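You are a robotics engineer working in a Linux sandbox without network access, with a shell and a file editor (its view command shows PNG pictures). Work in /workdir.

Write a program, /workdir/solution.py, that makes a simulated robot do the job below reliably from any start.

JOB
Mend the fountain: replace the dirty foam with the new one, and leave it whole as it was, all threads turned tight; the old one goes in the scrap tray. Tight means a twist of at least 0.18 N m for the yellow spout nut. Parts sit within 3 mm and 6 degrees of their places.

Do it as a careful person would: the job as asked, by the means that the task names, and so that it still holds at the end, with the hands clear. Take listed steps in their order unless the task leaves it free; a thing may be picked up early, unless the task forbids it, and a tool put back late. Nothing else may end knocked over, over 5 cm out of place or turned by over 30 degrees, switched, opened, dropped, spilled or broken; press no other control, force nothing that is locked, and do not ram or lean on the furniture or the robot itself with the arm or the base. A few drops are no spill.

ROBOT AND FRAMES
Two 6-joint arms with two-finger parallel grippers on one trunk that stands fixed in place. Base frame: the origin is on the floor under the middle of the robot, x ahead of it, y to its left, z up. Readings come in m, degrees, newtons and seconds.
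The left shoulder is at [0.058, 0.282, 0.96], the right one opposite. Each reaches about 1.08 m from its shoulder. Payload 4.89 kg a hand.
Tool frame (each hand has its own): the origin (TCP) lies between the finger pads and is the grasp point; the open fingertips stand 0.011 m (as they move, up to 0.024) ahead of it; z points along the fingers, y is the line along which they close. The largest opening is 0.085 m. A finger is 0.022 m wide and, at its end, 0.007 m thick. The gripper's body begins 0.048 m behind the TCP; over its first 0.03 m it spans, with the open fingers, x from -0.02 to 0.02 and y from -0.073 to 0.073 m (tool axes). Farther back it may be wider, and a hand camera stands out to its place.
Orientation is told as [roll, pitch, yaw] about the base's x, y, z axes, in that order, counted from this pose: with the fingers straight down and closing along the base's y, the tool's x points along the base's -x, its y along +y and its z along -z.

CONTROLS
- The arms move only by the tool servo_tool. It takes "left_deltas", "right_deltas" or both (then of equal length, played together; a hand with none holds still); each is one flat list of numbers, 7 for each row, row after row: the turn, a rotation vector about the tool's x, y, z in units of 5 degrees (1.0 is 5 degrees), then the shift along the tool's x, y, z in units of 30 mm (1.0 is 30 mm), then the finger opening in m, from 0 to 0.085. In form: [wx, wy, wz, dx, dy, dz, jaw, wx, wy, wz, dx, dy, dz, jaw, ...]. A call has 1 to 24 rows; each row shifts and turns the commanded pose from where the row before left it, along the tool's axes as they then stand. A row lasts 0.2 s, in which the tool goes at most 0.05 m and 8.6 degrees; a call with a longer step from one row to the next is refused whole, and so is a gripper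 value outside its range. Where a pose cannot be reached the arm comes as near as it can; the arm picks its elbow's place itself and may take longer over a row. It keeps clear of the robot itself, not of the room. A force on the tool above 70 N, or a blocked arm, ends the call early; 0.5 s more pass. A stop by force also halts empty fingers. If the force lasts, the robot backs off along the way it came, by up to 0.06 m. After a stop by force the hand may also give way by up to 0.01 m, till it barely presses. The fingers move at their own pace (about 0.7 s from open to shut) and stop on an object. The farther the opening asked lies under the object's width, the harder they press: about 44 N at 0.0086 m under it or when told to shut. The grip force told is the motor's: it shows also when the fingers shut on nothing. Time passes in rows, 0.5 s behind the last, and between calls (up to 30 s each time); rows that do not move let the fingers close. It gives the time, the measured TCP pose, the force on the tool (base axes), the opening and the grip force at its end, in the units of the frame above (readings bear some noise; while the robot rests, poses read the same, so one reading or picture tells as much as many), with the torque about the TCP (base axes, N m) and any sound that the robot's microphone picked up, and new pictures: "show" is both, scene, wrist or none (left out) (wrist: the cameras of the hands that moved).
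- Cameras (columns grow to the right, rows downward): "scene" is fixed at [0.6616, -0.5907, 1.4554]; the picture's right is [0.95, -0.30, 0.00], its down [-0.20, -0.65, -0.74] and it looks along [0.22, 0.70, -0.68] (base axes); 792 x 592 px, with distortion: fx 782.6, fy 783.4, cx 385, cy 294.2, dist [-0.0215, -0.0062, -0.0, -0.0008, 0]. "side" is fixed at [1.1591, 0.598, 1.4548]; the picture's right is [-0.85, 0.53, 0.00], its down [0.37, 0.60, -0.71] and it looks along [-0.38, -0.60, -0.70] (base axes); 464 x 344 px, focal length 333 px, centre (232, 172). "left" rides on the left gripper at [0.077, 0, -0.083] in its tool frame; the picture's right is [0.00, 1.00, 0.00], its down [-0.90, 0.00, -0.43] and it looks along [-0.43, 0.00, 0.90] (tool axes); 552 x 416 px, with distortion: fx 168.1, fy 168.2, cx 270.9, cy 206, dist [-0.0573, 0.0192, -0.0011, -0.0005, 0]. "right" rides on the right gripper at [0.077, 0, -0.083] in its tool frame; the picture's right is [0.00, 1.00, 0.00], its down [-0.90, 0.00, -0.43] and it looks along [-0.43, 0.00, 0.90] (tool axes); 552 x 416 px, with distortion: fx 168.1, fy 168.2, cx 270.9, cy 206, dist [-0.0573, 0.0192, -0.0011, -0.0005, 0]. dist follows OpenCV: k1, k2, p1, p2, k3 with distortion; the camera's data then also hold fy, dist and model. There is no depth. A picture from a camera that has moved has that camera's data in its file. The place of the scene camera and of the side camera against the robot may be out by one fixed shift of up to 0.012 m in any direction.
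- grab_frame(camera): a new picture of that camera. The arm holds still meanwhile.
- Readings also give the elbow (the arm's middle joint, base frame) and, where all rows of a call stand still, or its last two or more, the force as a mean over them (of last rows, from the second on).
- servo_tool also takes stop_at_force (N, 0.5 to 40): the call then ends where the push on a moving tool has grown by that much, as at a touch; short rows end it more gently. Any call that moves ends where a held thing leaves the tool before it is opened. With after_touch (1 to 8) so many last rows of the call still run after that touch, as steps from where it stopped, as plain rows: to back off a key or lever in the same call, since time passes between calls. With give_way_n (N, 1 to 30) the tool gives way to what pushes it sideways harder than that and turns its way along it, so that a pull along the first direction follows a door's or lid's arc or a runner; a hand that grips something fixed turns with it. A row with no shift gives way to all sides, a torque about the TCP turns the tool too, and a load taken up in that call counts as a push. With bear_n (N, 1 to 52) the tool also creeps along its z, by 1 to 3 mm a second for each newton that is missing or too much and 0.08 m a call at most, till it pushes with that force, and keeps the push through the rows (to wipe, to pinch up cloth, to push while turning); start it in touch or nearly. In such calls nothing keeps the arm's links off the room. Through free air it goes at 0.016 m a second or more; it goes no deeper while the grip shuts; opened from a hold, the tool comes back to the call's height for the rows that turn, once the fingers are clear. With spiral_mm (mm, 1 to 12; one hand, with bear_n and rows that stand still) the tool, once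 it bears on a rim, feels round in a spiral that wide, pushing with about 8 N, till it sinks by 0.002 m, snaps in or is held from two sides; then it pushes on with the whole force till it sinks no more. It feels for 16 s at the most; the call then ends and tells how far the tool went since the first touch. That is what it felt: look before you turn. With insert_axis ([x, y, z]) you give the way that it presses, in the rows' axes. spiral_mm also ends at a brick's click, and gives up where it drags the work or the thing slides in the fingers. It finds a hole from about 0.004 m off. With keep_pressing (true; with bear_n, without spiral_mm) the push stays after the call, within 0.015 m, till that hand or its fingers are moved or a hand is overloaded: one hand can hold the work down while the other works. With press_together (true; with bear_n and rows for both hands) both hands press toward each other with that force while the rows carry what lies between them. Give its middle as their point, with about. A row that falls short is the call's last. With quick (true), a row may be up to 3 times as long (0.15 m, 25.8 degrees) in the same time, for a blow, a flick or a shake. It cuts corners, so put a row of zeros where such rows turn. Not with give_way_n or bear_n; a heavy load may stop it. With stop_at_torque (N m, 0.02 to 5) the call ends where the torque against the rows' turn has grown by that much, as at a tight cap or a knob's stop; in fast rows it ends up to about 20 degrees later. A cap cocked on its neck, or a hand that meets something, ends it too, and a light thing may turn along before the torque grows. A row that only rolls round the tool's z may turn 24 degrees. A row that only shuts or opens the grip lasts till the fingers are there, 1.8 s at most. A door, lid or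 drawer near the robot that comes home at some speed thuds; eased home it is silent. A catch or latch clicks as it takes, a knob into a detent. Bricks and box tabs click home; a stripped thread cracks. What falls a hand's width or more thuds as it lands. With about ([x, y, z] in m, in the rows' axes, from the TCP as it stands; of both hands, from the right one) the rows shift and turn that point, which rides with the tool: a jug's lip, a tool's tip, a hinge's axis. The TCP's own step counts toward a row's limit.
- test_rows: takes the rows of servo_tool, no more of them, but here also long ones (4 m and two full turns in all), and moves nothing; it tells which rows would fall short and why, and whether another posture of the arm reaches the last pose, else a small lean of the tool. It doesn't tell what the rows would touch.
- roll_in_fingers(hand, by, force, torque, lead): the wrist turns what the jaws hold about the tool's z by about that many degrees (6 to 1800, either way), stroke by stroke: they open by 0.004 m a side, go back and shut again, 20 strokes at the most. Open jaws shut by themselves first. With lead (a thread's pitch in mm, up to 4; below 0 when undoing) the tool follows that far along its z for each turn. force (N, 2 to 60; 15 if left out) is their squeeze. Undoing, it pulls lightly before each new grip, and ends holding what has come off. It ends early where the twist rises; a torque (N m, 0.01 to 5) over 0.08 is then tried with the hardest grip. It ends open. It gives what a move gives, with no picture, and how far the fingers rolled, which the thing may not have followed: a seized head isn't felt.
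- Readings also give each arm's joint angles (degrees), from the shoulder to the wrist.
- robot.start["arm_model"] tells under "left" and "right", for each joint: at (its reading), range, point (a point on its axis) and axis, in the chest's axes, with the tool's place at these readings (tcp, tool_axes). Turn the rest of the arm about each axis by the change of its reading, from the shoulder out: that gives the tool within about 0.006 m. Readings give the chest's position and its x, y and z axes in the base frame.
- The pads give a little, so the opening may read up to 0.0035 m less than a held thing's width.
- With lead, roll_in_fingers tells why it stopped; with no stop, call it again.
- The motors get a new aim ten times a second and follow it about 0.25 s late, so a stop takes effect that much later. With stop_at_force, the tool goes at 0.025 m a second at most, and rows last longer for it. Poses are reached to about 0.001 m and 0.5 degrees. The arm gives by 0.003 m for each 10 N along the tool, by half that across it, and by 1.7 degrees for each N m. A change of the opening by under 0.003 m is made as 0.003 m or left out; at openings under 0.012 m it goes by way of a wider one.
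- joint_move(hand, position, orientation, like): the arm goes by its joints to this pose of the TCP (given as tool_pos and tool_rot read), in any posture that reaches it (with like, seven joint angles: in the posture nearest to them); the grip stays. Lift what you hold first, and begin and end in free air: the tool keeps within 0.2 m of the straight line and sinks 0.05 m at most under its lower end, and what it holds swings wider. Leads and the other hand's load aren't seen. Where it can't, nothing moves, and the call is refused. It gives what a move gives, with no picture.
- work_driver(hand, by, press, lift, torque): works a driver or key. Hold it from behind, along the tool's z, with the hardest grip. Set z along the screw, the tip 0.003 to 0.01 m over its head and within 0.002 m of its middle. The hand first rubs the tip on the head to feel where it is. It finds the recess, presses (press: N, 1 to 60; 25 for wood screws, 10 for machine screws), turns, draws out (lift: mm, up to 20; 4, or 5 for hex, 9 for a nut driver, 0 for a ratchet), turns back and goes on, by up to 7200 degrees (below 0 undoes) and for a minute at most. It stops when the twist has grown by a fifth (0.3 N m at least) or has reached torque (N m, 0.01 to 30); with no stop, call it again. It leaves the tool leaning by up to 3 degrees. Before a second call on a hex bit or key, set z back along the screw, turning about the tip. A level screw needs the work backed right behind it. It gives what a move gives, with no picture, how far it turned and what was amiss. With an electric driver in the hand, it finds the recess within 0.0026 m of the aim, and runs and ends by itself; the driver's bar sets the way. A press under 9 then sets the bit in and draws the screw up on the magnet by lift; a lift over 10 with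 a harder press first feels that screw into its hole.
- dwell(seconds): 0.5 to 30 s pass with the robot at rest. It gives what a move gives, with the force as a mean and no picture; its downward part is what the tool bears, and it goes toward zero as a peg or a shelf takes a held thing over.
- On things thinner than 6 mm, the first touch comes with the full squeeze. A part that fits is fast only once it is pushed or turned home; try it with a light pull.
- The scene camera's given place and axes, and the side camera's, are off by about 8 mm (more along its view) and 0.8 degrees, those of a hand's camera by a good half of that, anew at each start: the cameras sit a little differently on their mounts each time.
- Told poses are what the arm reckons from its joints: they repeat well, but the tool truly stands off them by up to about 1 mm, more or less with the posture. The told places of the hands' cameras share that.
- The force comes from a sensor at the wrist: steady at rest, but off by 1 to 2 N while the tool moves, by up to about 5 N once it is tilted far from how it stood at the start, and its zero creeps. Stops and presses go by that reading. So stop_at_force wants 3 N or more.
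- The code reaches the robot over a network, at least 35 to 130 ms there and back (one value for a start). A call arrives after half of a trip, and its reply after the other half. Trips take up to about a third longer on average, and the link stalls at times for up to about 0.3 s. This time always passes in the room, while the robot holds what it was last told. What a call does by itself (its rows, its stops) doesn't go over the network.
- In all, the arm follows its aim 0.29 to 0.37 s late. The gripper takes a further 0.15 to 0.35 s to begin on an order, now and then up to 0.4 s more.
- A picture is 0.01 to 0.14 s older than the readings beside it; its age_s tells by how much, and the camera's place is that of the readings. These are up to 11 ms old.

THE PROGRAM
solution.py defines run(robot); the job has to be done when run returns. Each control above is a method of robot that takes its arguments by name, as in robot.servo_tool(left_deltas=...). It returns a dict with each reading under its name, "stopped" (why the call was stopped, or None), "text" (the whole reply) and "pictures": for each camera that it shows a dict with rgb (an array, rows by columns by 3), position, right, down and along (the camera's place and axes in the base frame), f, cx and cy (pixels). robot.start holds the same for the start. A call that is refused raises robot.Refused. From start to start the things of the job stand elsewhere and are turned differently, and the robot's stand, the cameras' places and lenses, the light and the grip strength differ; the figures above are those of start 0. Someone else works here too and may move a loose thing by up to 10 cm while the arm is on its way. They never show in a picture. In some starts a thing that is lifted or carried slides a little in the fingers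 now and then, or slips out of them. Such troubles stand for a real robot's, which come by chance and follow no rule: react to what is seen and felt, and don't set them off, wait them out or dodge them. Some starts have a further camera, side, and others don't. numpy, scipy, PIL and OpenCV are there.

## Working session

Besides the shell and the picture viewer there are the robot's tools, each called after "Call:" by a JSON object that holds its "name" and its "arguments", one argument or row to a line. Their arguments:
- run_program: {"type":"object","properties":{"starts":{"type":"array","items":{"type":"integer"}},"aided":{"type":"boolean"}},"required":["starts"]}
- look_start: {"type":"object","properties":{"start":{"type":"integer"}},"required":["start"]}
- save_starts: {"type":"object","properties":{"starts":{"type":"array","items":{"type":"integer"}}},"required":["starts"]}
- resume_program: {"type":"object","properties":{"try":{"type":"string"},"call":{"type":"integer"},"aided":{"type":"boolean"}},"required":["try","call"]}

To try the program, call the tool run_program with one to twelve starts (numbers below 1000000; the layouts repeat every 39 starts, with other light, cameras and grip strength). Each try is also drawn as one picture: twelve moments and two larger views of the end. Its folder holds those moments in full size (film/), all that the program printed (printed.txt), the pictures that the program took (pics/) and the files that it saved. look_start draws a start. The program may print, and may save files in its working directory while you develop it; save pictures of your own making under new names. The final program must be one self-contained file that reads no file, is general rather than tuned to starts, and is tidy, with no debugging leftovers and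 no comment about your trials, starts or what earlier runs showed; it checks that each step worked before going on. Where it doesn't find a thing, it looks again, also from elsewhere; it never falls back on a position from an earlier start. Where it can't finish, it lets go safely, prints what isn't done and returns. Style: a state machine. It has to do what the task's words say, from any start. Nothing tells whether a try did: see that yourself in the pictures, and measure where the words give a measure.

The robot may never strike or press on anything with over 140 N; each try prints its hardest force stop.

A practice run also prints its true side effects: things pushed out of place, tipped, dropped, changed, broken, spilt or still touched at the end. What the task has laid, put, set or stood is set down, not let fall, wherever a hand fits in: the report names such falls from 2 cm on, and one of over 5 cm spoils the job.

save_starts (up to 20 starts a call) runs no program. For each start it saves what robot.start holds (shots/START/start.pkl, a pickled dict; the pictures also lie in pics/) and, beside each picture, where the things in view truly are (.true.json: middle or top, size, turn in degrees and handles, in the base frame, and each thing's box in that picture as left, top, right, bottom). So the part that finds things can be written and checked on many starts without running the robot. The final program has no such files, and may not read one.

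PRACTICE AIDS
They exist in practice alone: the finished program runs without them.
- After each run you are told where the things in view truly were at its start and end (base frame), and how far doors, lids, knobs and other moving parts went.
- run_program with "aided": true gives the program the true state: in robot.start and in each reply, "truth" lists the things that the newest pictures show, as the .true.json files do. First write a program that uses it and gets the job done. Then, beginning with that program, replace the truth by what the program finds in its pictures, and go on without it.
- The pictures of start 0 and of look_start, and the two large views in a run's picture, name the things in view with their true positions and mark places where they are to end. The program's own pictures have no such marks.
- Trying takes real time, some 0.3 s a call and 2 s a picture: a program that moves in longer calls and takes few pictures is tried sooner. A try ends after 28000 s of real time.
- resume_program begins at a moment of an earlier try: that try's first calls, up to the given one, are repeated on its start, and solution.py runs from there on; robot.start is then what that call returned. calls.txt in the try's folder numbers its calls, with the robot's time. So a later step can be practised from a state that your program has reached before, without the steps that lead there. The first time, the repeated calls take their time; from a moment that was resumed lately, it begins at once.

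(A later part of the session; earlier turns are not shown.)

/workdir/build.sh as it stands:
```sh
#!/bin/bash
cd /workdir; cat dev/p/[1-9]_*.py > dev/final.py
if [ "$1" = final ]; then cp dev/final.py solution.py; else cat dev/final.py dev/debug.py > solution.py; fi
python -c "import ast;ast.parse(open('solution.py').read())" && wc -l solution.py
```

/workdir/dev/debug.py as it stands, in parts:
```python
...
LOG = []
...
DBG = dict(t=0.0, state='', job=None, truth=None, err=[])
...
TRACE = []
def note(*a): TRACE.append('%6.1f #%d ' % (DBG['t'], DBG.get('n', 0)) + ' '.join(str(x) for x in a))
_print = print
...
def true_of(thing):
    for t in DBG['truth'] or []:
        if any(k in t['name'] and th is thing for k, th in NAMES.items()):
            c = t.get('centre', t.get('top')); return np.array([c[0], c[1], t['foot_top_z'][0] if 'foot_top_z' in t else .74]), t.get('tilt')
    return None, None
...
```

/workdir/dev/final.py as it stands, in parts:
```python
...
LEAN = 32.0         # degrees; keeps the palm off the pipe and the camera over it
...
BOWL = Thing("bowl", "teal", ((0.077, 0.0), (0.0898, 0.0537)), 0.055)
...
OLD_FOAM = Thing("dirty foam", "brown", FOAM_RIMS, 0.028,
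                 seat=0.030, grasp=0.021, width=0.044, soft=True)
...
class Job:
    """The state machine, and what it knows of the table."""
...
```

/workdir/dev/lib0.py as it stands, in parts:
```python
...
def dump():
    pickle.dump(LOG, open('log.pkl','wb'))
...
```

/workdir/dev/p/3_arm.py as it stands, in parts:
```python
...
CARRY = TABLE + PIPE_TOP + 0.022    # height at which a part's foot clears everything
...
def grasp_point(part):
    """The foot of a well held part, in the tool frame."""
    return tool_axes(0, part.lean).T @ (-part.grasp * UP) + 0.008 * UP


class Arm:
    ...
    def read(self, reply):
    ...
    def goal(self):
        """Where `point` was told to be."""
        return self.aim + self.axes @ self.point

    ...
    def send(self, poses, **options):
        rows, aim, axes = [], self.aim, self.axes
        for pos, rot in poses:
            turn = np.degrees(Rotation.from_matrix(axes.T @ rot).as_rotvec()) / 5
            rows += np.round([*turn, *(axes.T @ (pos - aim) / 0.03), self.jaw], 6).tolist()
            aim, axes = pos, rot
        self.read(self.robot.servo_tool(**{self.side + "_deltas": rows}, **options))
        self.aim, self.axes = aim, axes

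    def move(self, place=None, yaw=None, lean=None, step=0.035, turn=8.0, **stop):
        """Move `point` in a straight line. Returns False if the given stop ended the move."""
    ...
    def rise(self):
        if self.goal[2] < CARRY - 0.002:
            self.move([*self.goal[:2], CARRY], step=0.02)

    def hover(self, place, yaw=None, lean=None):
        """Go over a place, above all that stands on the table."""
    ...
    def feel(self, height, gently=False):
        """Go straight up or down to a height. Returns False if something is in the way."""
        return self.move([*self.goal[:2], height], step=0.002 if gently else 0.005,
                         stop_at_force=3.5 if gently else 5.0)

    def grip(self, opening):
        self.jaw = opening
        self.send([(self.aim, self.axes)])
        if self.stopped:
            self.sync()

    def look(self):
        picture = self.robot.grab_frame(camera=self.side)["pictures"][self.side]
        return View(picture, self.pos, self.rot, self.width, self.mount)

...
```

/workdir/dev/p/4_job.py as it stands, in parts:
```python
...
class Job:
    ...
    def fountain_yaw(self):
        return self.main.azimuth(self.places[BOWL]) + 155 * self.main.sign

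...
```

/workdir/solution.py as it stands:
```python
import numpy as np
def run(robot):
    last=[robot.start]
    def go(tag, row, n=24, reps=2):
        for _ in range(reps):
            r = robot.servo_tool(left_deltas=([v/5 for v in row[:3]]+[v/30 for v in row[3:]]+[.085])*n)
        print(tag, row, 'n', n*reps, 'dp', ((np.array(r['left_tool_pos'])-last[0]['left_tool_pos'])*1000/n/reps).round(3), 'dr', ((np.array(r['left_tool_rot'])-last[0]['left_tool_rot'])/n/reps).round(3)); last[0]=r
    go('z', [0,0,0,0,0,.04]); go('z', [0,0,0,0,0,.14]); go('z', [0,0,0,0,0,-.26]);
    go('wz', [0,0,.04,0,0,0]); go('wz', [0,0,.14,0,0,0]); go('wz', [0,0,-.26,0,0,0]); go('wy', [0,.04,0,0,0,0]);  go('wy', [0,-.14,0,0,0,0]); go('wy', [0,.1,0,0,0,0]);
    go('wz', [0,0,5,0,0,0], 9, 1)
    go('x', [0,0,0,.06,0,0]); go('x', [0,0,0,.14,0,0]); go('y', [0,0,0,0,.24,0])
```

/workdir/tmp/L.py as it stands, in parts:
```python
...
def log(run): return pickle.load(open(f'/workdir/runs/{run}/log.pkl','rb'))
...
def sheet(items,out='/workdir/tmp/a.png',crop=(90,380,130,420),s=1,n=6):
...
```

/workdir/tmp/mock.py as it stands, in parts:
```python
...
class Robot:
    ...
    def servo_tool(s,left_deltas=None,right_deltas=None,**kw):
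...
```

```bash
cd /workdir && f(){ awk -v a=$2 -v b=$3 '$1>=a && $1<=b' runs/012_start$1/trace.txt | cut -c1-175; echo; }; f 19 255 268; f 9 300 308;  f 9 353 361; f 19 332 339; f 24 274 281; grep -n -i "foam" runs/00[1-9]*/printed.txt | head -20
```

```text
 257.7 #131   . l at [867.1, 104.0, 774.7] yaw 142.7 F [1.2, -0.6, -1.7] Tz 0.02 w 0.0665 0.1 
 258.6 #132   . l at [866.7, 103.7, 769.9] yaw 142.7 F [1.4, -0.5, -1.8] Tz 0.0 w 0.0665 0.1 
 260.4 #133   . l at [866.2, 103.4, 770.4] yaw 142.6 F [-0.9, -1.9, -0.9] Tz 0.03 w 0.0353 2.5 
 260.4 #133 STATE lift dirty foam left
 261.8 #134   . l at [867.3, 103.7, 787.7] yaw 142.5 F [1.2, -0.6, -2.2] Tz -0.03 w 0.0385 0.0 stopped in row 4 (left hand): the held thing left the tool; 
 261.8 #134 PRINT lift: the left arm stopped: stopped in row 4 (left hand): the held thing left the tool; the commanded pose is now the measured one
 261.8 #134 STATE take_stock dirty foam left
 263.1 #135   . l at [867.0, 103.6, 787.8] yaw 142.5 F [1.4, -0.7, -2.3] Tz -0.03 w 0.0563 0.0 
 265.5 #136   . l at [867.0, 103.6, 894.4] yaw 142.5 F [1.0, -0.6, -2.3] Tz 0.0 w 0.0563 0.1 
 265.5 #136 STATE search dirty foam left
 267.2 #137   . l at [866.9, 103.6, 894.5] yaw 142.5 F [1.4, -0.6, -1.8] Tz -0.02 w 0.0851 0.1 
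 267.2 #138   look 23
 267.2 #138   locate bowl [866.6, 104.2, 740.0] err [0.6, 0.2, -0.0] tilt 0
 267.2 #138   locate scrap tray [966.1, -110.0, 740.0] err [1.1, -0.0, 0.0] tilt None
 267.2 #138   locate dirty foam [865.9, 104.3, 770.0] err [-0.1, -0.7, -0.0] tilt 0
 267.2 #138 STATE pick dirty foam left

 302.1 #155   . r at [875.9, -75.0, 739.8] yaw -140.9 F [1.6, -0.6, -0.8] Tz 0.14 w 0.0664 0.1 
 304.2 #156   . r at [875.8, -75.1, 739.3] yaw -140.9 F [1.4, -0.8, -0.9] Tz 0.14 w 0.0388 2.3 stopped in row 1 (right hand): the held thing left the tool;
 304.2 #156 STATE lift dirty foam right
 307.0 #157   . r at [875.5, -75.3, 893.6] yaw -140.9 F [1.6, -0.1, -1.4] Tz 0.07 w 0.0377 0.1 
 307.0 #158   look 28
 307.0 #158   hold dirty foam slide [0.0, 0.0, 0.0] err [-0.5, -0.3, 153.6] tilt 0
 307.0 #158 PRINT lift: the dirty foam is not in the fingers as it was
 307.0 #158 STATE take_stock dirty foam right

 353.2 #189   . l at [751.7, -87.4, 780.0] yaw 127.7 F [-0.2, 0.8, 1.6] Tz -0.06 w 0.0664 0.1 
 355.8 #190   . l at [751.8, -87.3, 739.5] yaw 127.7 F [-0.4, 0.6, 1.8] Tz -0.05 w 0.0664 0.1 
 358.0 #191   . l at [751.8, -87.2, 739.6] yaw 127.7 F [-0.2, 0.8, 1.4] Tz -0.08 w 0.0424 11.8 stopped in row 1 (left hand): the held thing left the tool; 
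 358.0 #191 STATE lift new foam left
 360.8 #192   . l at [751.6, -87.4, 894.6] yaw 127.7 F [0.0, 0.6, 0.7] Tz -0.09 w 0.0377 1.0 
 360.8 #193   look 38
 360.8 #193   hold new foam slide [1.0, 0.0, 0.6] err [0.3, -0.3, -0.4] tilt 0
 360.8 #193 STATE mount new foam left

 332.4 #177   . r at [966.8, -110.5, 784.4] yaw -144.2 F [0.4, -0.8, -0.7] Tz 0.04 w 0.0367 1.2 
 334.6 #178   . r at [966.8, -110.5, 751.2] yaw -144.2 F [1.3, 0.1, -0.1] Tz 0.07 w 0.0367 1.9 
 336.1 #179   . r at [967.3, -110.4, 745.5] yaw -144.2 F [0.2, -0.2, 2.4] Tz 0.03 w 0.0367 3.2 stopped in row 4 (right hand): the held thing left the tool;
 336.1 #179 PRINT scrap: the right arm stopped: stopped in row 4 (right hand): the held thing left the tool; the commanded pose is now the measured one
 336.1 #179 STATE take_stock dirty foam right
 338.6 #180   . r at [967.4, -110.2, 894.0] yaw -144.2 F [-0.2, -0.2, -0.8] Tz -0.07 w 0.0367 2.1 
 338.6 #181   look 33
 338.6 #181   hold dirty foam slide [2.0, -0.2, -2.9] err [-1.0, 0.4, 1.0] tilt 0
 338.6 #181 STATE scrap dirty foam right

 274.2 #141   . l at [816.1, -105.4, 779.0] yaw 128.4 F [0.2, 0.5, 0.0] Tz -0.03 w 0.0372 1.1 
 276.5 #142   . l at [816.2, -105.3, 745.2] yaw 128.4 F [-0.1, 1.2, 0.7] Tz -0.03 w 0.0372 0.9 
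 278.0 #143   . l at [815.9, -105.5, 738.9] yaw 128.4 F [0.1, 1.4, 2.0] Tz -0.08 w 0.0372 2.4 stopped in row 4 (left hand): the held thing left the tool; 
 278.0 #143 PRINT park: the left arm stopped: stopped in row 4 (left hand): the held thing left the tool; the commanded pose is now the measured one
 278.0 #143 STATE take_stock dirty foam left
 280.8 #144   . l at [815.7, -105.2, 893.9] yaw 128.4 F [-0.2, 0.5, -0.2] Tz 0.01 w 0.0372 1.1 
 280.8 #145   look 25
 280.8 #145   hold dirty foam slide [0.2, 0.2, 0.1] err [-0.8, 0.1, -2.1] tilt 0
 280.8 #145 STATE park dirty foam left

runs/003_start0/printed.txt:1:[{'name': 'dog fountain bowl', 'centre': [0.757, 0.059, 0.806], 'size': [0.18, 0.18, 0.132], 'yaw': -96.0, 'tilt': 0, 'foot_top_z': [0.74, 0.872]}, {'name': 'new foam', 'centre': [0.934, 0.197, 0.754], 'size': [0.045, 0.043, 0.028], 'yaw': 178.0, 'tilt': 0, 'foot_top_z': [0.74, 0.768]}, {'name': 'white strainer cage', 'centre': [0.757, 0.059, 0.787], 'size': [0.056, 0.053, 0.035], 'yaw': -96.0, 'tilt': 0, 'foot_top_z': [0.77, 0.805]}, {'name': 'cream drinking dish', 'centre': [0.757, 0.059, 0.842], 'size': [0.116, 0.116, 0.03], 'yaw': -96.0, 'tilt': 0, 'foot_top_z': [0.827, 0.857]}, {'name': 'yellow spout nut', 'centre': [0.757, 0.059, 0.872], 'size': [0.031, 0.029, 0.03], 'yaw': -96.0, 'tilt': 0, 'foot_top_z': [0.857, 0.887]}, {'name': 'dirty foam', 'centre': [0.757, 0.059, 0.784], 'size': [0.045, 0.043, 0.028], 'yaw': -96.0, 'tilt': 0, 'foot_top_z': [0.77, 0.798]}, {'name': 'scrap tray', 'top': [0.915, -0.16, 0.744], 'size': [0.104, 0.104], 'yaw': -90.0}]
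runs/003_start0/printed.txt:55:[('dog fountain bowl', [0.757, 0.059, 0.806], -96.0, 0), ('new foam', [0.934, 0.197, 0.754], 178.0, 0), ('white strainer cage', [0.757, 0.059, 0.787], -96.0, 0), ('cream drinking dish', [0.757, 0.059, 0.842], -96.0, 0), ('yellow spout nut', [0.757, 0.059, 0.873], 84.0, 0), ('dirty foam', [0.757, 0.059, 0.784], -96.0, 0), ('scrap tray', None, -90.0, None), ('scrap tray', [0.915, -0.16, 0.75], -90.0, 0), ('leaflet', [1.161, 0.204, 0.873], -85.0, 0)]
runs/003_start0/printed.txt:80:[('dog fountain bowl', [0.757, 0.059, 0.806], -96.0, 0), ('new foam', [0.934, 0.197, 0.754], 178.0, 0), ('white strainer cage', [0.757, 0.059, 0.787], -96.0, 0), ('cream drinking dish', [0.757, 0.059, 0.842], -96.0, 0), ('yellow spout nut', [0.757, 0.059, 0.873], -96.0, 0), ('dirty foam', [0.757, 0.059, 0.784], -96.0, 0), ('scrap tray', None, -90.0, None), ('scrap tray', [0.915, -0.16, 0.75], -90.0, 0), ('leaflet', [1.161, 0.204, 0.873], -85.0, 0)]
runs/003_start0/printed.txt:105:[('dog fountain bowl', [0.757, 0.059, 0.806], -96.0, 0), ('new foam', [0.934, 0.197, 0.754], 178.0, 0), ('white strainer cage', [0.757, 0.059, 0.787], -96.0, 0), ('cream drinking dish', [0.757, 0.059, 0.842], -96.0, 0), ('yellow spout nut', [0.757, 0.059, 0.874], 84.0, 0), ('dirty foam', [0.757, 0.059, 0.784], -96.0, 0), ('scrap tray', None, -90.0, None), ('scrap tray', [0.915, -0.16, 0.75], -90.0, 0), ('leaflet', [1.161, 0.204, 0.873], -85.0, 0)]
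runs/003_start0/printed.txt:130:[('dog fountain bowl', [0.757, 0.059, 0.806], -96.0, 0), ('new foam', [0.934, 0.197, 0.754], 178.0, 0), ('white strainer cage', [0.757, 0.059, 0.787], -96.0, 0), ('cream drinking dish', [0.757, 0.059, 0.842], -96.0, 0), ('yellow spout nut', [0.757, 0.059, 0.875], -96.0, 0), ('dirty foam', [0.757, 0.059, 0.784], -96.0, 0), ('scrap tray', None, -90.0, None), ('scrap tray', [0.915, -0.16, 0.75], -90.0, 0), ('leaflet', [1.161, 0.204, 0.873], -85.0, 0)]
runs/003_start0/printed.txt:155:[('dog fountain bowl', [0.757, 0.059, 0.806], -96.0, 0), ('new foam', [0.934, 0.197, 0.754], 178.0, 0), ('white strainer cage', [0.757, 0.059, 0.787], -96.0, 0), ('cream drinking dish', [0.757, 0.059, 0.842], -96.0, 0), ('yellow spout nut', [0.757, 0.059, 0.875], 83.0, 0), ('dirty foam', [0.757, 0.059, 0.784], -96.0, 0), ('scrap tray', None, -90.0, None), ('scrap tray', [0.915, -0.16, 0.75], -90.0, 0), ('leaflet', [1.161, 0.204, 0.873], -85.0, 0)]
runs/003_start0/printed.txt:180:[('dog fountain bowl', [0.757, 0.059, 0.806], -96.0, 0), ('new foam', [0.934, 0.197, 0.754], 178.0, 0), ('white strainer cage', [0.757, 0.059, 0.787], -96.0, 0), ('cream drinking dish', [0.757, 0.059, 0.842], -96.0, 0), ('yellow spout nut', [0.757, 0.059, 0.876], -98.0, 0), ('dirty foam', [0.757, 0.059, 0.784], -96.0, 0), ('scrap tray', None, -90.0, None), ('scrap tray', [0.915, -0.16, 0.75], -90.0, 0), ('leaflet', [1.161, 0.204, 0.873], -85.0, 0)]
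runs/005_start0/printed.txt:31:   TRUTH hover [('bowl', [0.715, 0.145, 0.806], -153.0, 0), ('foam', [0.715, 0.145, 0.784], -153.0, 0)]
runs/005_start0/printed.txt:33:   TRUTH pre [('bowl', [0.715, 0.145, 0.806], -153.0, 0), ('foam', [0.715, 0.145, 0.784], -153.0, 0)]
runs/005_start0/printed.txt:37:   TRUTH held [('bowl', [0.714, 0.139, 0.806], -153.0, 0), ('foam', [0.714, 0.139, 0.784], -153.0, 0)]
runs/005_start0/printed.txt:39:   TRUTH left [('bowl', [0.721, 0.116, 0.806], -156.0, 0), ('foam', [0.721, 0.116, 0.784], -156.0, 0)]
runs/005_start0/printed.txt:41:   TRUTH hover [('bowl', [0.721, 0.116, 0.806], -156.0, 0), ('foam', [0.934, 0.197, 0.754], 178.0, 0)]
runs/005_start0/printed.txt:43:   TRUTH pre [('bowl', [0.721, 0.116, 0.806], -156.0, 0), ('foam', [0.934, 0.197, 0.754], 178.0, 0)]
runs/005_start0/printed.txt:47:   TRUTH held [('bowl', [0.721, 0.116, 0.806], -156.0, 0), ('foam', [0.934, 0.197, 0.754], 178.0, 0)]
runs/005_start0/printed.txt:48:   TRUTH over [('bowl', [0.721, 0.116, 0.806], -156.0, 0), ('foam', [0.934, 0.197, 0.754], 178.0, 0)]
runs/005_start0/printed.txt:50:   TRUTH left [('bowl', [0.721, 0.116, 0.806], -156.0, 0), ('foam', [0.934, 0.197, 0.754], 178.0, 0)]
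runs/006_start0/printed.txt:31:   TRUTH hover [('bowl', [0.757, 0.059, 0.806], -95.0, 0), ('foam', [0.757, 0.059, 0.784], -95.0, 0)]
runs/006_start0/printed.txt:33:   TRUTH pre [('bowl', [0.757, 0.059, 0.806], -95.0, 0), ('foam', [0.757, 0.059, 0.784], -95.0, 0)]
runs/006_start0/printed.txt:37:   TRUTH held [('bowl', [0.757, 0.059, 0.806], -95.0, 0), ('foam', [0.757, 0.059, 0.898], -96.0, 0)]
runs/006_start0/printed.txt:39:   TRUTH left [('bowl', [0.757, 0.059, 0.806], -95.0, 0), ('foam', [0.889, -0.131, 0.758], -77.0, 0)]
```

```bash
cd /workdir && python - <<'EOF'
import re
p='dev/p/3_arm.py'; s=open(p).read()
s=s.replace('''        for pos, rot in poses:
            turn = np.degrees(Rotation.from_matrix(axes.T @ rot).as_rotvec()) / 5
            rows += np.round([*turn, *(axes.T @ (pos - aim) / 0.03), self.jaw], 6).tolist()
            aim, axes = pos, rot
        self.read(self.robot.servo_tool(**{self.side + "_deltas": rows}, **options))
        self.aim, self.axes = aim, axes
''','''        for pos, rot in poses:
            turn = np.degrees(Rotation.from_matrix(axes.T @ rot).as_rotvec())
            shift = np.round(axes.T @ (pos - aim), 4)   # rows count in tenths of a millimetre
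            rows += np.round([*turn / 5, *shift / 0.03, self.jaw], 6).tolist()
            aim, axes = aim + axes @ shift, rot
        self.read(self.robot.servo_tool(**{self.side + "_deltas": rows}, **options))
        self.aim, self.axes = poses[-1]
''')
open(p,'w').write(s)
EOF
cat > dev/exp1.py <<'EOF'

def run(robot):
    DBG['job'] = job = Job(robot); arm = job.arms[0]; job.part = OLD_FOAM
    arm.jaw = arm.width
    arm.yaw = arm.angles[2] % 360
    bowl = np.array([0.921, 0.222, 0.74]); job.places = {BOWL: bowl}; job.stack = [OLD_FOAM]
    arm.point = grasp_point(OLD_FOAM)
    try:
      for opening in (0.033, 0.029, 0.025, 0.020):
        note('STATE', opening)
        arm.jaw = 0.066
        seat = job.seat(OLD_FOAM)
        arm.hover(seat, job.fountain_yaw(), LEAN); arm.look()
        bowl[:2] = true_of(BOWL)[0][:2]; seat = job.seat(OLD_FOAM)
        arm.hover(seat); arm.feel(seat[2])
        arm.grip(opening); arm.grip(opening); arm.look(); note(true_of(OLD_FOAM), true_of(BOWL))
        try:
            for z in (0.79, 0.82, 0.85, CARRY): arm.move([*arm.goal[:2], z], step=0.005, stop_at_force=12)
            arm.look(); note(true_of(OLD_FOAM), true_of(BOWL))
            for z in (0.865, 0.85, 0.82, 0.79, 0.775, 0.769): arm.feel(z)
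        except Setback as e: note(e)
        arm.grip(0.056); arm.rise(); arm.look(); note(true_of(OLD_FOAM), true_of(BOWL))
    except Exception:
        _print(traceback.format_exc()[-900:])
    open('trace.txt', 'w').write('\n'.join(TRACE)); pickle.dump(LOG, open('log.pkl', 'wb'))
EOF
./build.sh && cat dev/exp1.py >> solution.py
```

```text
1088 solution.py
```

Call:
{"name": "resume_program", "arguments": {
  "try": "012_start11",
  "call": 128,
  "aided": true
}}

```text
start 11: the program ran to its end; ended at 383 s after 86 calls; force stops 0; side effects: none; picture: runs/015_start11/film.png
truly, at the start (base frame, m): dog fountain bowl middle [0.921, 0.222, 0.806], turned -82.0 degrees; new foam middle [0.78, 0.138, 0.754], turned -6.0 degrees; white strainer cage middle [0.921, 0.222, 0.787], turned -82.0 degrees; black carbon cartridge middle [0.921, 0.222, 0.816], turned -82.0 degrees; cream drinking dish middle [0.921, 0.222, 0.842], turned -82.0 degrees; yellow spout nut middle [0.921, 0.222, 0.872], turned -82.0 degrees; dirty foam middle [0.921, 0.222, 0.784], turned -82.0 degrees; scrap tray top [0.858, 0.028, 0.744], turned -92.0 degrees; scrap tray middle [0.858, 0.028, 0.75], turned -92.0 degrees
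truly, at the end (base frame, m): dog fountain bowl middle [0.922, 0.223, 0.806], turned -74.0 degrees; new foam middle [0.78, 0.138, 0.754], turned -6.0 degrees; white strainer cage middle [0.771, 0.315, 0.757], turned -75.0 degrees; black carbon cartridge middle [0.92, 0.51, 0.751], turned -62.0 degrees; cream drinking dish middle [0.771, 0.464, 0.755], turned -63.0 degrees; yellow spout nut middle [0.875, 0.419, 0.755], turned 27.0 degrees; dirty foam middle [0.922, 0.223, 0.784], turned -65.0 degrees; scrap tray top [0.858, 0.028, 0.744], turned -92.0 degrees; leaflet middle [1.148, 0.292, 0.873], turned -88.0 degrees; scrap tray middle [0.858, 0.028, 0.75], turned -92.0 degrees
```

```bash
cd /workdir && cut -c1-190 runs/015_start11/trace.txt | sed -E 's/stopped in row//; s/array//g' | grep -v "  look"; cd tmp && python -c "
from L import *
E=log('015_start11'); sheet([e for i,e in enumerate(E) if i%4 in(1,2)],crop=(170,300,205,335),s=2.5,n=4)"
```

```text
 244.4 #0 STATE 0.033
 246.8 #1   . l at [920.6, 221.3, 893.3] yaw 150.8 F [1.4, -1.9, 0.8] Tz 0.1 w 0.0659 0.1 
 248.2 #2   . l at [920.8, 222.4, 894.5] yaw 150.3 F [1.3, -1.8, 0.9] Tz 0.09 w 0.0659 0.0 
 249.5 #4   . l at [920.7, 222.3, 894.5] yaw 150.3 F [1.4, -1.4, 1.1] Tz 0.07 w 0.0659 0.0 
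 250.9 #5   . l at [921.4, 222.1, 893.8] yaw 150.8 F [1.2, -1.5, 1.1] Tz 0.08 w 0.0659 0.0 
 256.4 #6   . l at [921.5, 222.0, 774.7] yaw 150.8 F [1.2, -1.9, 0.9] Tz 0.11 w 0.0659 0.1 
 257.4 #7   . l at [921.4, 221.9, 769.4] yaw 150.8 F [1.4, -1.7, 1.5] Tz 0.09 w 0.0659 0.0 
 259.0 #8   . l at [920.9, 221.3, 769.6] yaw 150.9 F [-0.5, -3.6, 1.5] Tz 0.09 w 0.0347 5.6 
 260.0 #9   . l at [920.9, 221.3, 769.6] yaw 150.9 F [0.1, -3.6, 1.3] Tz 0.08 w 0.0351 5.4 
 260.0 #10 (([0.921, 0.222, 0.77 ]), 0) (([0.921, 0.222, 0.74 ]), 0)
 261.5 #11   . l at [921.7, 222.3, 775.2] yaw 150.9 F [0.3, -1.3, 5.2] Tz 0.04 w 0.0351 5.1  4 (left hand): the force on the tool changed 
 263.2 #12   . l at [923.0, 221.5, 785.3] yaw 150.8 F [0.3, -2.5, 5.3] Tz 0.06 w 0.0343 4.7  5 (left hand): the force on the tool changed 
 265.4 #13   . l at [921.6, 222.5, 819.9] yaw 150.9 F [1.3, -1.6, 0.7] Tz 0.07 w 0.0328 0.1  9 (left hand): the held thing left the tool; 
 265.4 #13 the left arm stopped:  9 (left hand): the held thing left the tool; the commanded pose is now the measured one
 266.7 #14   . l at [921.6, 222.5, 820.1] yaw 150.9 F [1.5, -1.6, 0.8] Tz 0.08 w 0.0562 0.0 
 268.7 #15   . l at [921.7, 222.6, 894.2] yaw 150.9 F [1.3, -1.3, 0.8] Tz 0.06 w 0.0562 0.1 
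 268.7 #16 (([0.921, 0.223, 0.77 ]), 0) (([0.92 , 0.223, 0.74 ]), 0)
 268.7 #16 STATE 0.029
 270.7 #17   . l at [921.4, 221.5, 894.5] yaw 150.9 F [1.5, -1.4, 0.6] Tz 0.07 w 0.0659 0.1 
 272.1 #18   . l at [920.7, 223.1, 893.2] yaw 150.4 F [1.2, -1.9, 0.8] Tz 0.1 w 0.0659 0.0 
 273.4 #20   . l at [919.6, 223.6, 893.6] yaw 150.4 F [1.4, -1.3, 1.0] Tz 0.06 w 0.0659 0.1 
 274.8 #21   . l at [919.9, 223.2, 894.4] yaw 151.2 F [1.9, -1.3, 0.8] Tz 0.03 w 0.0659 0.1 
 280.4 #22   . l at [920.3, 222.5, 774.9] yaw 151.2 F [1.7, -1.7, 1.2] Tz 0.08 w 0.0659 0.2 
 281.3 #23   . l at [920.2, 222.6, 769.9] yaw 151.2 F [1.8, -1.8, 1.5] Tz 0.08 w 0.0659 0.0 
 283.6 #24   . l at [920.0, 223.0, 769.9] yaw 151.1 F [2.6, 1.2, 1.3] Tz 0.04 w 0.0324 12.2 
 284.6 #25   . l at [919.9, 223.1, 769.9] yaw 151.1 F [2.9, 1.1, 1.1] Tz 0.06 w 0.0328 12.0 
 284.6 #26 (([0.92 , 0.223, 0.77 ]), 0) (([0.92 , 0.223, 0.74 ]), 0)
 286.4 #27   . l at [920.2, 221.8, 777.5] yaw 151.2 F [1.7, -2.4, -10.3] Tz 0.11 w 0.0328 12.5  5 (left hand): the force on the tool changed 
 288.9 #28   . l at [919.7, 222.5, 820.2] yaw 151.2 F [1.8, -1.7, -10.6] Tz 0.06 w 0.0328 12.2 
 291.1 #29   . l at [919.9, 223.1, 850.0] yaw 151.2 F [1.9, -2.0, -10.8] Tz 0.08 w 0.0324 11.1 
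 293.7 #30   . l at [920.3, 223.5, 893.8] yaw 151.2 F [1.9, -1.7, -9.9] Tz 0.05 w 0.0324 11.3 
 293.7 #31 (([0.921, 0.223, 0.894]), 1) (([0.92 , 0.224, 0.859]), 0)
 295.8 #32   . l at [920.3, 223.2, 865.4] yaw 151.2 F [1.4, -2.0, -10.8] Tz 0.11 w 0.0328 12.0 
 297.4 #33   . l at [920.3, 222.5, 850.5] yaw 151.2 F [1.9, -1.4, -10.0] Tz 0.05 w 0.0324 11.5 
 299.6 #34   . l at [920.3, 222.1, 820.4] yaw 151.2 F [1.7, -1.6, -10.1] Tz 0.08 w 0.0324 11.7 
 301.5 #35   . l at [920.2, 222.6, 790.1] yaw 151.2 F [1.1, -1.5, -10.1] Tz 0.09 w 0.0324 12.1 
 303.5 #36   . l at [920.7, 222.4, 777.6] yaw 151.0 F [2.7, -2.7, -7.3] Tz 0.11 w 0.0324 12.3  4 (left hand): the force on the tool changed 
 304.6 #37   . l at [920.5, 222.5, 777.9] yaw 151.0 F [3.5, -3.3, -5.9] Tz 0.12 w 0.0324 12.0  2 (left hand): the force on the tool changed 
 306.6 #38   . l at [920.4, 222.5, 778.1] yaw 151.0 F [1.5, -1.2, 1.6] Tz 0.06 w 0.0562 0.0 
 308.8 #39   . l at [919.8, 222.7, 894.4] yaw 151.0 F [1.8, -1.2, 0.7] Tz 0.03 w 0.0562 0.1 
 308.8 #40 (([0.921, 0.222, 0.77 ]), 0) (([0.921, 0.222, 0.74 ]), 0)
 308.8 #40 STATE 0.025
 310.1 #41   . l at [919.8, 222.7, 894.4] yaw 151.0 F [1.6, -1.5, 0.7] Tz 0.06 w 0.0659 0.1 
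 311.5 #42   . l at [919.9, 222.8, 893.4] yaw 151.0 F [1.5, -1.4, 0.9] Tz 0.05 w 0.0659 0.0 
 312.8 #44   . l at [921.4, 222.0, 893.5] yaw 151.0 F [1.6, -1.7, 0.8] Tz 0.08 w 0.0659 0.0 
 314.2 #45   . l at [921.4, 221.4, 894.7] yaw 150.7 F [1.7, -1.4, 1.1] Tz 0.05 w 0.0659 0.1 
 319.8 #46   . l at [920.5, 222.2, 774.7] yaw 150.7 F [1.7, -1.4, 1.0] Tz 0.07 w 0.0659 0.1 
 320.8 #47   . l at [920.7, 222.3, 770.0] yaw 150.7 F [1.7, -1.7, 1.3] Tz 0.08 w 0.0659 0.1 
 323.2 #48   . l at [920.3, 222.6, 770.1] yaw 150.8 F [1.7, -1.8, 1.1] Tz 0.08 w 0.0316 21.0 
 324.2 #49   . l at [920.3, 222.6, 770.1] yaw 150.8 F [1.5, -1.8, 1.1] Tz 0.09 w 0.0316 21.2 
 324.2 #50 (([0.921, 0.222, 0.77 ]), 0) (([0.921, 0.222, 0.74 ]), 0)
 326.2 #51   . l at [920.7, 222.0, 789.8] yaw 150.8 F [2.1, -1.6, -11.0] Tz 0.05 w 0.0316 21.6 
 328.2 #52   . l at [920.8, 222.4, 819.7] yaw 150.8 F [1.7, -1.3, -11.0] Tz 0.05 w 0.0316 20.4 
 330.3 #53   . l at [920.9, 222.7, 849.3] yaw 150.8 F [1.9, -2.0, -11.1] Tz 0.1 w 0.0316 21.4 
 332.9 #54   . l at [921.3, 222.4, 893.6] yaw 150.8 F [1.8, -1.5, -10.2] Tz 0.06 w 0.0316 21.0 
 332.9 #55 (([0.922, 0.222, 0.893]), 0) (([0.922, 0.222, 0.86 ]), 0)
 335.0 #56   . l at [921.2, 222.6, 864.8] yaw 150.8 F [1.7, -1.8, -10.2] Tz 0.1 w 0.0316 20.8 
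 336.6 #57   . l at [920.5, 222.7, 849.4] yaw 150.8 F [2.4, -1.7, -10.3] Tz 0.06 w 0.0316 20.9 
 338.8 #58   . l at [921.0, 222.8, 820.2] yaw 150.8 F [1.6, -1.5, -10.4] Tz 0.08 w 0.0316 20.7 
 340.8 #59   . l at [921.1, 223.0, 790.0] yaw 150.8 F [1.6, -1.3, -9.9] Tz 0.07 w 0.0316 20.8 
 342.4 #60   . l at [920.7, 223.0, 776.6] yaw 150.8 F [1.7, -1.1, -6.5] Tz 0.09 w 0.032 21.1 
 343.5 #61   . l at [920.6, 223.0, 776.8] yaw 150.8 F [4.4, -2.1, -5.9] Tz 0.08 w 0.0316 21.3  2 (left hand): the force on the tool changed 
 345.5 #62   . l at [920.5, 223.0, 776.9] yaw 150.8 F [1.3, -1.1, 0.8] Tz 0.05 w 0.0562 0.0 
 347.6 #63   . l at [920.7, 222.4, 894.0] yaw 150.8 F [1.4, -1.6, 0.6] Tz 0.07 w 0.0562 0.0 
 347.6 #64 (([0.921, 0.223, 0.77 ]), 0) (([0.921, 0.223, 0.74 ]), 0)
 347.6 #64 STATE 0.02
 349.0 #65   . l at [920.7, 222.4, 894.0] yaw 150.8 F [1.6, -1.6, 0.6] Tz 0.08 w 0.0659 0.0 
 350.3 #67   . l at [921.1, 223.4, 894.2] yaw 150.8 F [1.8, -1.5, 0.7] Tz 0.06 w 0.0659 0.1 
 355.9 #68   . l at [920.5, 223.4, 775.1] yaw 150.8 F [1.8, -1.5, 1.5] Tz 0.08 w 0.0659 0.0 
 356.8 #69   . l at [920.4, 223.5, 769.6] yaw 150.8 F [1.6, -1.4, 0.9] Tz 0.07 w 0.0659 0.1 
 359.1 #70   . l at [920.2, 223.1, 770.6] yaw 150.8 F [1.8, -2.3, 1.1] Tz 0.09 w 0.0308 34.2 
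 360.1 #71   . l at [920.1, 223.1, 770.6] yaw 150.8 F [0.8, -1.9, 1.1] Tz 0.07 w 0.0312 34.4 
 360.1 #72 (([0.921, 0.223, 0.77 ]), 0) (([0.921, 0.223, 0.74 ]), 0)
 361.6 #73   . l at [920.4, 222.8, 770.7] yaw 150.8 F [-0.8, -0.4, -3.8] Tz 0.06 w 0.0308 34.0  4 (left hand): the force on the tool changed 
 364.4 #74   . l at [921.2, 223.7, 820.7] yaw 150.8 F [1.3, -2.2, -10.7] Tz 0.12 w 0.0308 34.1 
 366.6 #75   . l at [920.8, 223.5, 849.9] yaw 150.8 F [1.8, -1.3, -10.1] Tz 0.04 w 0.0308 34.0 
 369.1 #76   . l at [920.5, 222.8, 894.2] yaw 150.8 F [1.2, -1.1, -10.8] Tz 0.04 w 0.0312 34.3 
 369.1 #77 (([0.922, 0.222, 0.894]), 0) (([0.921, 0.222, 0.861]), 0)
 371.3 #78   . l at [920.5, 223.4, 865.3] yaw 150.8 F [1.8, -1.5, -10.2] Tz 0.07 w 0.0308 34.4 
 372.9 #79   . l at [920.5, 223.6, 850.5] yaw 150.8 F [1.7, -1.6, -10.2] Tz 0.07 w 0.0308 33.8 
 375.0 #80   . l at [920.8, 223.7, 820.8] yaw 150.8 F [1.7, -1.8, -10.2] Tz 0.09 w 0.0308 34.7 
 377.0 #81   . l at [920.6, 223.6, 790.5] yaw 150.8 F [1.9, -1.0, -10.7] Tz 0.03 w 0.0312 34.9 
 378.6 #82   . l at [920.4, 223.8, 775.7] yaw 150.8 F [1.9, -1.1, -10.2] Tz 0.04 w 0.0312 34.6 
 379.8 #83   . l at [921.2, 223.6, 775.3] yaw 150.9 F [3.3, -1.9, -6.6] Tz 0.05 w 0.0308 34.7  2 (left hand): the force on the tool changed 
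 381.2 #84   . l at [921.2, 223.6, 775.4] yaw 150.9 F [2.2, -1.8, 1.0] Tz 0.06 w 0.0562 0.1 
 383.3 #85   . l at [920.8, 223.3, 894.3] yaw 150.9 F [1.6, -1.3, 0.7] Tz 0.05 w 0.0562 0.2 
 383.3 #86 (([0.922, 0.223, 0.77 ]), 0) (([0.922, 0.223, 0.74 ]), 0)
```

View /workdir/tmp/a.png

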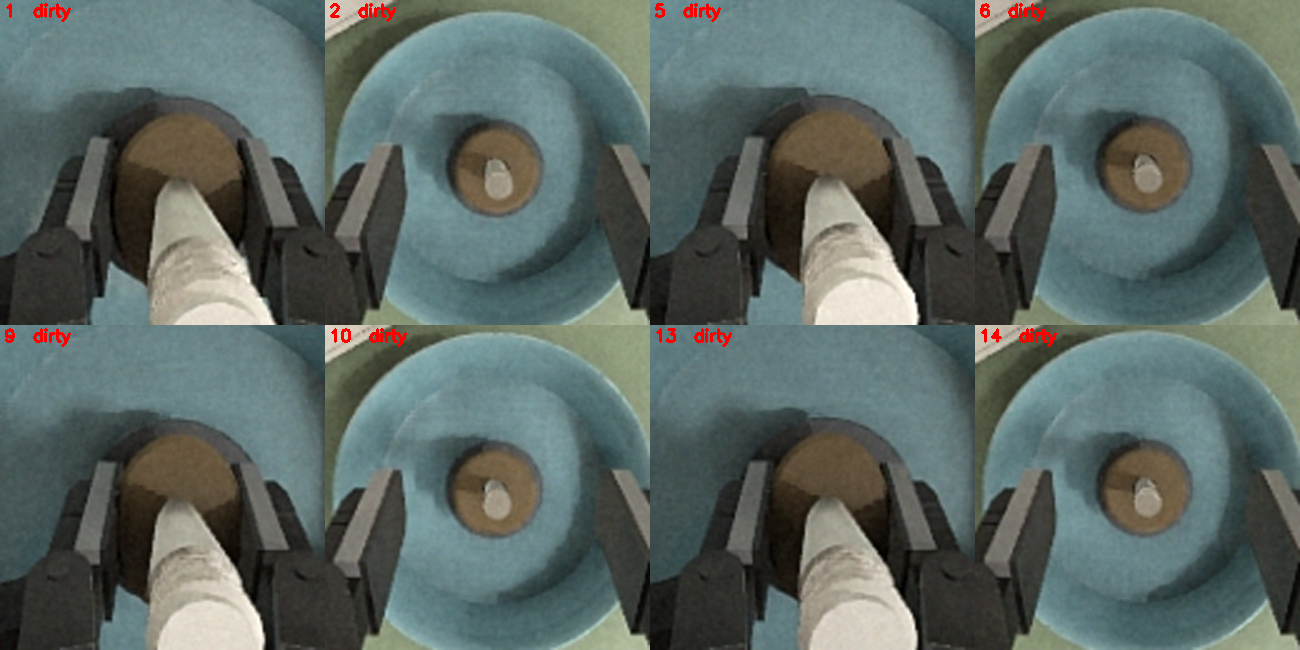

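```bash
cd /workdir && for s in 0 3 9 11 19 24; do echo "== $s"; awk '/STATE lift/{st=$5; getline; print st, $0}' runs/012_start$s/trace.txt | head -13 | sed -E 's/^([a-z]+).* w ([0-9.]+) ([0-9.]+).*/\1:\2\/\3/' | tr '\n' ' '; echo; grep hold runs/012_start$s/trace.txt | grep -v foam | sed -E 's/ +/ /g; s/spout //' | awk '{print $4,$6,$7,$8,$10,$11,$12,$14}' | head -16 | tr '\n' ';'; echo; done
```

```text
== 0
spout:0.0304/44.1 dish:0.032/42.7 cartridge:0.0519/38.0 cage:0.0562/39.9 dirty:0.0374/1.3 dirty:0.0374/1.7 new:0.0371/2.0 cage:0.0558/37.4 cartridge:0.0519/36.0 dish:0.032/43.9 spout:0.0304/35.2 spout:0.0296/38.8 spout:0.0308/39.6 
nut [-0.8, -0.0, -0.0] [-0.6, -0.2, 0.4] 0;nut [-0.5, 0.1, -0.0] [-0.5, -0.4, -0.3] 0;dish [-1.1, 0.0, -0.7] [-0.6, 0.4, 1.3] 0;dish [-1.1, -0.2, -0.7] [-0.8, 0.4, 1.3] 1;cartridge [0.2, 0.1, 0.2] [-0.7, -0.8, 0.9] 0;cartridge [0.4, 0.4, 0.2] [0.3, -0.4, 0.4] 0;cage [-1.3, -0.3, -0.8] [-0.4, -0.2, -0.8] 0;cage [-1.1, 0.0, -0.7] [-0.5, 0.2, 0.1] 1;cage [-0.1, -0.0, -0.1] [-0.1, -0.6, -0.4] 0;cage [-0.1, 0.3, -0.0] [-0.8, -0.4, -0.8] 0;cartridge [0.4, 0.1, 0.2] [-0.2, -0.1, 0.4] 0;cartridge [0.1, 0.5, 0.1] [-0.9, 0.1, 0.1] 0;dish [-0.8, -0.2, -0.5] [0.0, 0.3, -0.7] 0;dish [-1.7, 0.3, -1.1] [-0.6, -0.7, 0.1] 0;nut [-2.2, -0.3, 2.4] [-1.1, 1.4, -2.5] 0;nut [-0.5, 0.1, -1.0] [-0.4, -0.3, 1.5] 1;
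== 3
spout:0.0304/25.1 dish:0.032/31.0 cartridge:0.0521/26.7 cage:0.0561/28.1 dirty:0.0376/1.6 new:0.0373/1.1 cage:0.0561/27.0 cartridge:0.0521/27.4 dish:0.032/30.4 spout:0.0304/25.1 spout:0.0297/24.9 spout:0.0297/30.6 spout:0.0297/30.8 
nut [-0.2, -0.5, 0.0] [-0.6, 0.4, -0.1] 0;nut [0.1, -0.6, 0.0] [-1.0, 0.2, -0.5] 0;dish [-1.4, -0.8, -0.9] [-1.2, 0.8, -0.1] 0;dish [-1.6, -0.6, -1.0] [-0.8, 0.9, 0.6] 0;cartridge [-0.6, -0.7, -0.4] [-0.2, 1.0, -0.3] 0;cartridge [-0.7, -0.5, -0.4] [-0.8, 0.4, 0.4] 1;cage [0.5, -0.7, 0.3] [-0.9, 0.8, 1.2] 1;cage [-0.3, 0.0, -0.2] [-0.8, 0.7, 0.7] 1;cage [0.4, -0.1, 0.2] [-0.9, 0.8, -0.6] 0;cage [1.2, -0.2, 0.7] [-0.8, 0.7, -0.9] 0;cartridge [0.3, -0.7, 0.2] [-0.6, 1.2, 0.0] 0;cartridge [0.4, -0.7, 0.3] [-0.7, 0.9, 0.0] 0;dish [-0.3, -0.6, -0.2] [-0.9, 0.2, -0.8] 0;dish [0.1, -0.9, 0.1] [-0.6, 0.7, 0.0] 0;nut [-1.6, -0.2, 2.4] [-0.8, -0.7, -0.8] 0;nut [-2.1, -0.2, 2.4] [-1.8, 0.4, -1.6] 0;
== 9
spout:0.0295/42.2 dish:0.0316/40.9 cartridge:0.0517/36.3 cage:0.0556/35.1 dirty:0.0377/1.3 dirty:0.0377/0.1 dirty:0.0364/1.6 new:0.0377/1.0 cage:0.056/38.6 cartridge:0.0517/36.8 dish:0.0321/43.1 spout:0.0304/35.0 spout:0.0295/41.7 
nut [-0.2, 0.0, -0.0] [0.1, -0.1, -0.1] 0;nut [1.0, 0.4, -2.1] [0.7, -0.2, 1.4] 0;dish [-1.4, 0.5, -0.9] [0.1, -0.5, 0.1] 0;dish [-1.5, 0.4, -0.9] [0.0, -0.3, 1.3] 0;cartridge [-0.4, -0.1, -0.2] [0.4, -0.1, 0.6] 0;cartridge [-0.6, 0.0, -0.3] [0.8, 0.0, 0.8] 0;cage [-0.2, 0.5, -0.1] [0.8, -0.5, 0.9] 0;cage [-1.1, 0.3, -0.7] [-0.2, 0.3, 0.5] 1;cage [0.1, 0.4, 0.0] [-0.4, -0.5, -1.0] 0;cage [0.1, -0.7, 0.1] [0.3, 0.1, -0.6] 1;cartridge [0.5, 0.1, 0.3] [-0.0, -0.1, 0.0] 0;cartridge [0.7, 0.3, 0.4] [-0.2, -0.4, 0.4] 0;dish [0.2, 0.4, 0.1] [0.1, 0.2, -0.7] 0;dish [0.3, 0.3, 0.2] [0.0, -0.3, 0.6] 0;nut [-0.2, 0.4, 0.0] [0.5, 0.2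, 0.8] 0;nut [-0.6, -0.3, -0.0] [0.3, -0.1, -0.1] 0;
== 11
spout:0.03/34.3 dish:0.032/35.4 cartridge:0.0519/29.6 cage:0.0562/31.6 dirty:0.0374/2.2 new:0.0374/1.1 cage:0.0562/29.1 cartridge:0.0519/31.0 dish:0.032/34.8 spout:0.0304/34.7 spout:0.0296/28.0 spout:0.0296/27.8 spout:0.0296/34.2 
nut [-0.2, 0.0, -0.0] [-0.8, 0.3, -0.4] 0;nut [0.5, -0.0, 0.0] [-0.3, -0.6, -0.1] 1;dish [-0.8, -0.4, -0.5] [-0.5, 0.4, -0.3] 0;dish [-1.1, -0.2, -0.7] [-1.0, 0.2, 0.4] 1;cartridge [-0.0, -0.1, -0.0] [-0.1, -0.1, -0.4] 0;cartridge [-0.3, 0.6, -0.2] [-0.2, -0.8, -0.3] 0;cage [-0.1, 0.3, -0.0] [-0.3, -0.2, 0.2] 0;cage [-0.2, 0.2, -0.1] [-0.8, 0.1, 0.6] 0;cage [-0.1, 0.3, -0.1] [-0.5, 0.0, -0.7] 0;cage [-0.1, -0.3, -0.1] [-0.4, 0.4, -0.3] 0;cartridge [-0.0, -0.1, -0.0] [-0.1, 0.5, -0.9] 0;cartridge [-0.2, 0.2, -0.1] [-0.8, -0.2, -0.8] 0;dish [-0.9, 0.2, -0.6] [-0.7, -0.1, -0.9] 0;dish [-0.4, 0.2, -0.3] [-0.6, 0.1, -0.2] 0;nut [-1.1, 0.4, 0.0] [0.0, -0.7, 0.0] 0;nut [-1.3, -0.0, 0.0] [-0.1, 0.4, 0.1] 0;
== 19
spout:0.0297/32.7 dish:0.0315/33.8 cartridge:0.0511/27.5 cage:0.0556/27.5 dirty:0.0385/0.0 dirty:0.0357/1.4 dirty:0.0367/1.7 new:0.0357/2.2 cage:0.0553/27.2 cartridge:0.0514/26.7 dish:0.0315/32.7 spout:0.0297/33.5 spout:0.0297/27.3 
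nut [-0.6, 0.1, -0.0] [-0.4, -0.5, -0.5] 0;nut [-0.5, 0.0, -0.0] [0.4, 0.3, -0.0] 0;dish [-1.1, 0.0, -0.7] [-0.5, 0.4, -0.3] 0;dish [-1.1, -0.0, -0.7] [-0.6, 0.2, 0.8] 0;cartridge [0.1, -0.0, 0.1] [0.8, -0.8, 0.3] 0;cartridge [-1.3, 0.4, 2.1] [0.9, 0.1, -2.3] 0;cage [-0.0, 0.4, -0.0] [0.2, -0.5, 0.9] 0;cage [-0.5, -0.1, -0.3] [0.4, 0.1, 0.6] 1;cage [0.2, 0.1, 0.1] [0.3, -0.2, -0.7] 0;cage [0.7, -0.4, 0.4] [0.3, -0.5, -0.5] 0;cartridge [0.5, 0.3, 0.3] [0.5, -0.8, -0.4] 0;cartridge [0.6, -0.2, 0.4] [0.2, -0.5, -0.2] 0;dish [0.1, 0.1, 0.0] [-0.1, -0.7, -0.2] 0;dish [0.1, 0.3, 0.1] [-0.3, -0.1, 0.3] 1;nut [-1.3, -0.1, 2.9] [-0.6, 0.8, -2.6] 0;nut [0.3, -0.6, 0.2] [0.8, 0.0, 0.2] 0;
== 24
spout:0.0304/31.3 dish:0.0307/33.7 cartridge:0.0499/30.5 cage:0.0536/30.4 dirty:0.0372/1.5 dirty:0.0377/1.4 new:0.0377/1.5 cage:0.0533/30.1 cartridge:0.0499/29.9 dish:0.0307/35.6 spout:0.0304/31.4 spout:0.0296/38.3 spout:0.0296/38.7 
nut [0.0, -0.3, -0.0] [-0.8, 0.2, -0.5] 0;nut [-0.4, -0.0, 2.1] [-1.4, 0.1, -2.9] 0;dish [-0.6, -0.2, -0.4] [-1.2, 0.6, 0.0] 0;dish [-0.4, -0.2, -0.3] [-0.9, -0.4, -0.9] 0;cartridge [-0.4, -0.2, -0.3] [-0.6, 0.2, 0.3] 0;cartridge [-2.1, 0.0, 1.5] [0.1, -0.5, -1.9] 0;cage [0.1, 0.1, 0.0] [-0.2, -0.3, -0.6] 0;cage [-0.2, -0.4, -0.1] [-0.1, -0.3, 0.0] 0;cage [0.1, 0.2, 0.1] [-0.4, -0.7, -1.9] 0;cage [0.0, -0.3, 0.0] [0.1, 0.1, -1.0] 0;cartridge [0.2, -0.0, 0.1] [-0.4, -0.7, -0.2] 0;cartridge [-0.0, -0.4, -0.0] [-0.4, 0.2, -0.4] 0;dish [-0.5, 0.0, -0.3] [-0.4, 0.2, -1.1] 0;dish [-0.2, 0.0, -0.1] [-0.9, 0.2, -1.5] 0;nut [-0.6, -0.1, -0.0] [-0.7, 0.1, -1.6] 1;nut [-0.2, 0.2, -0.0] [-0.3, -0.5, -1.0] 1;
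```

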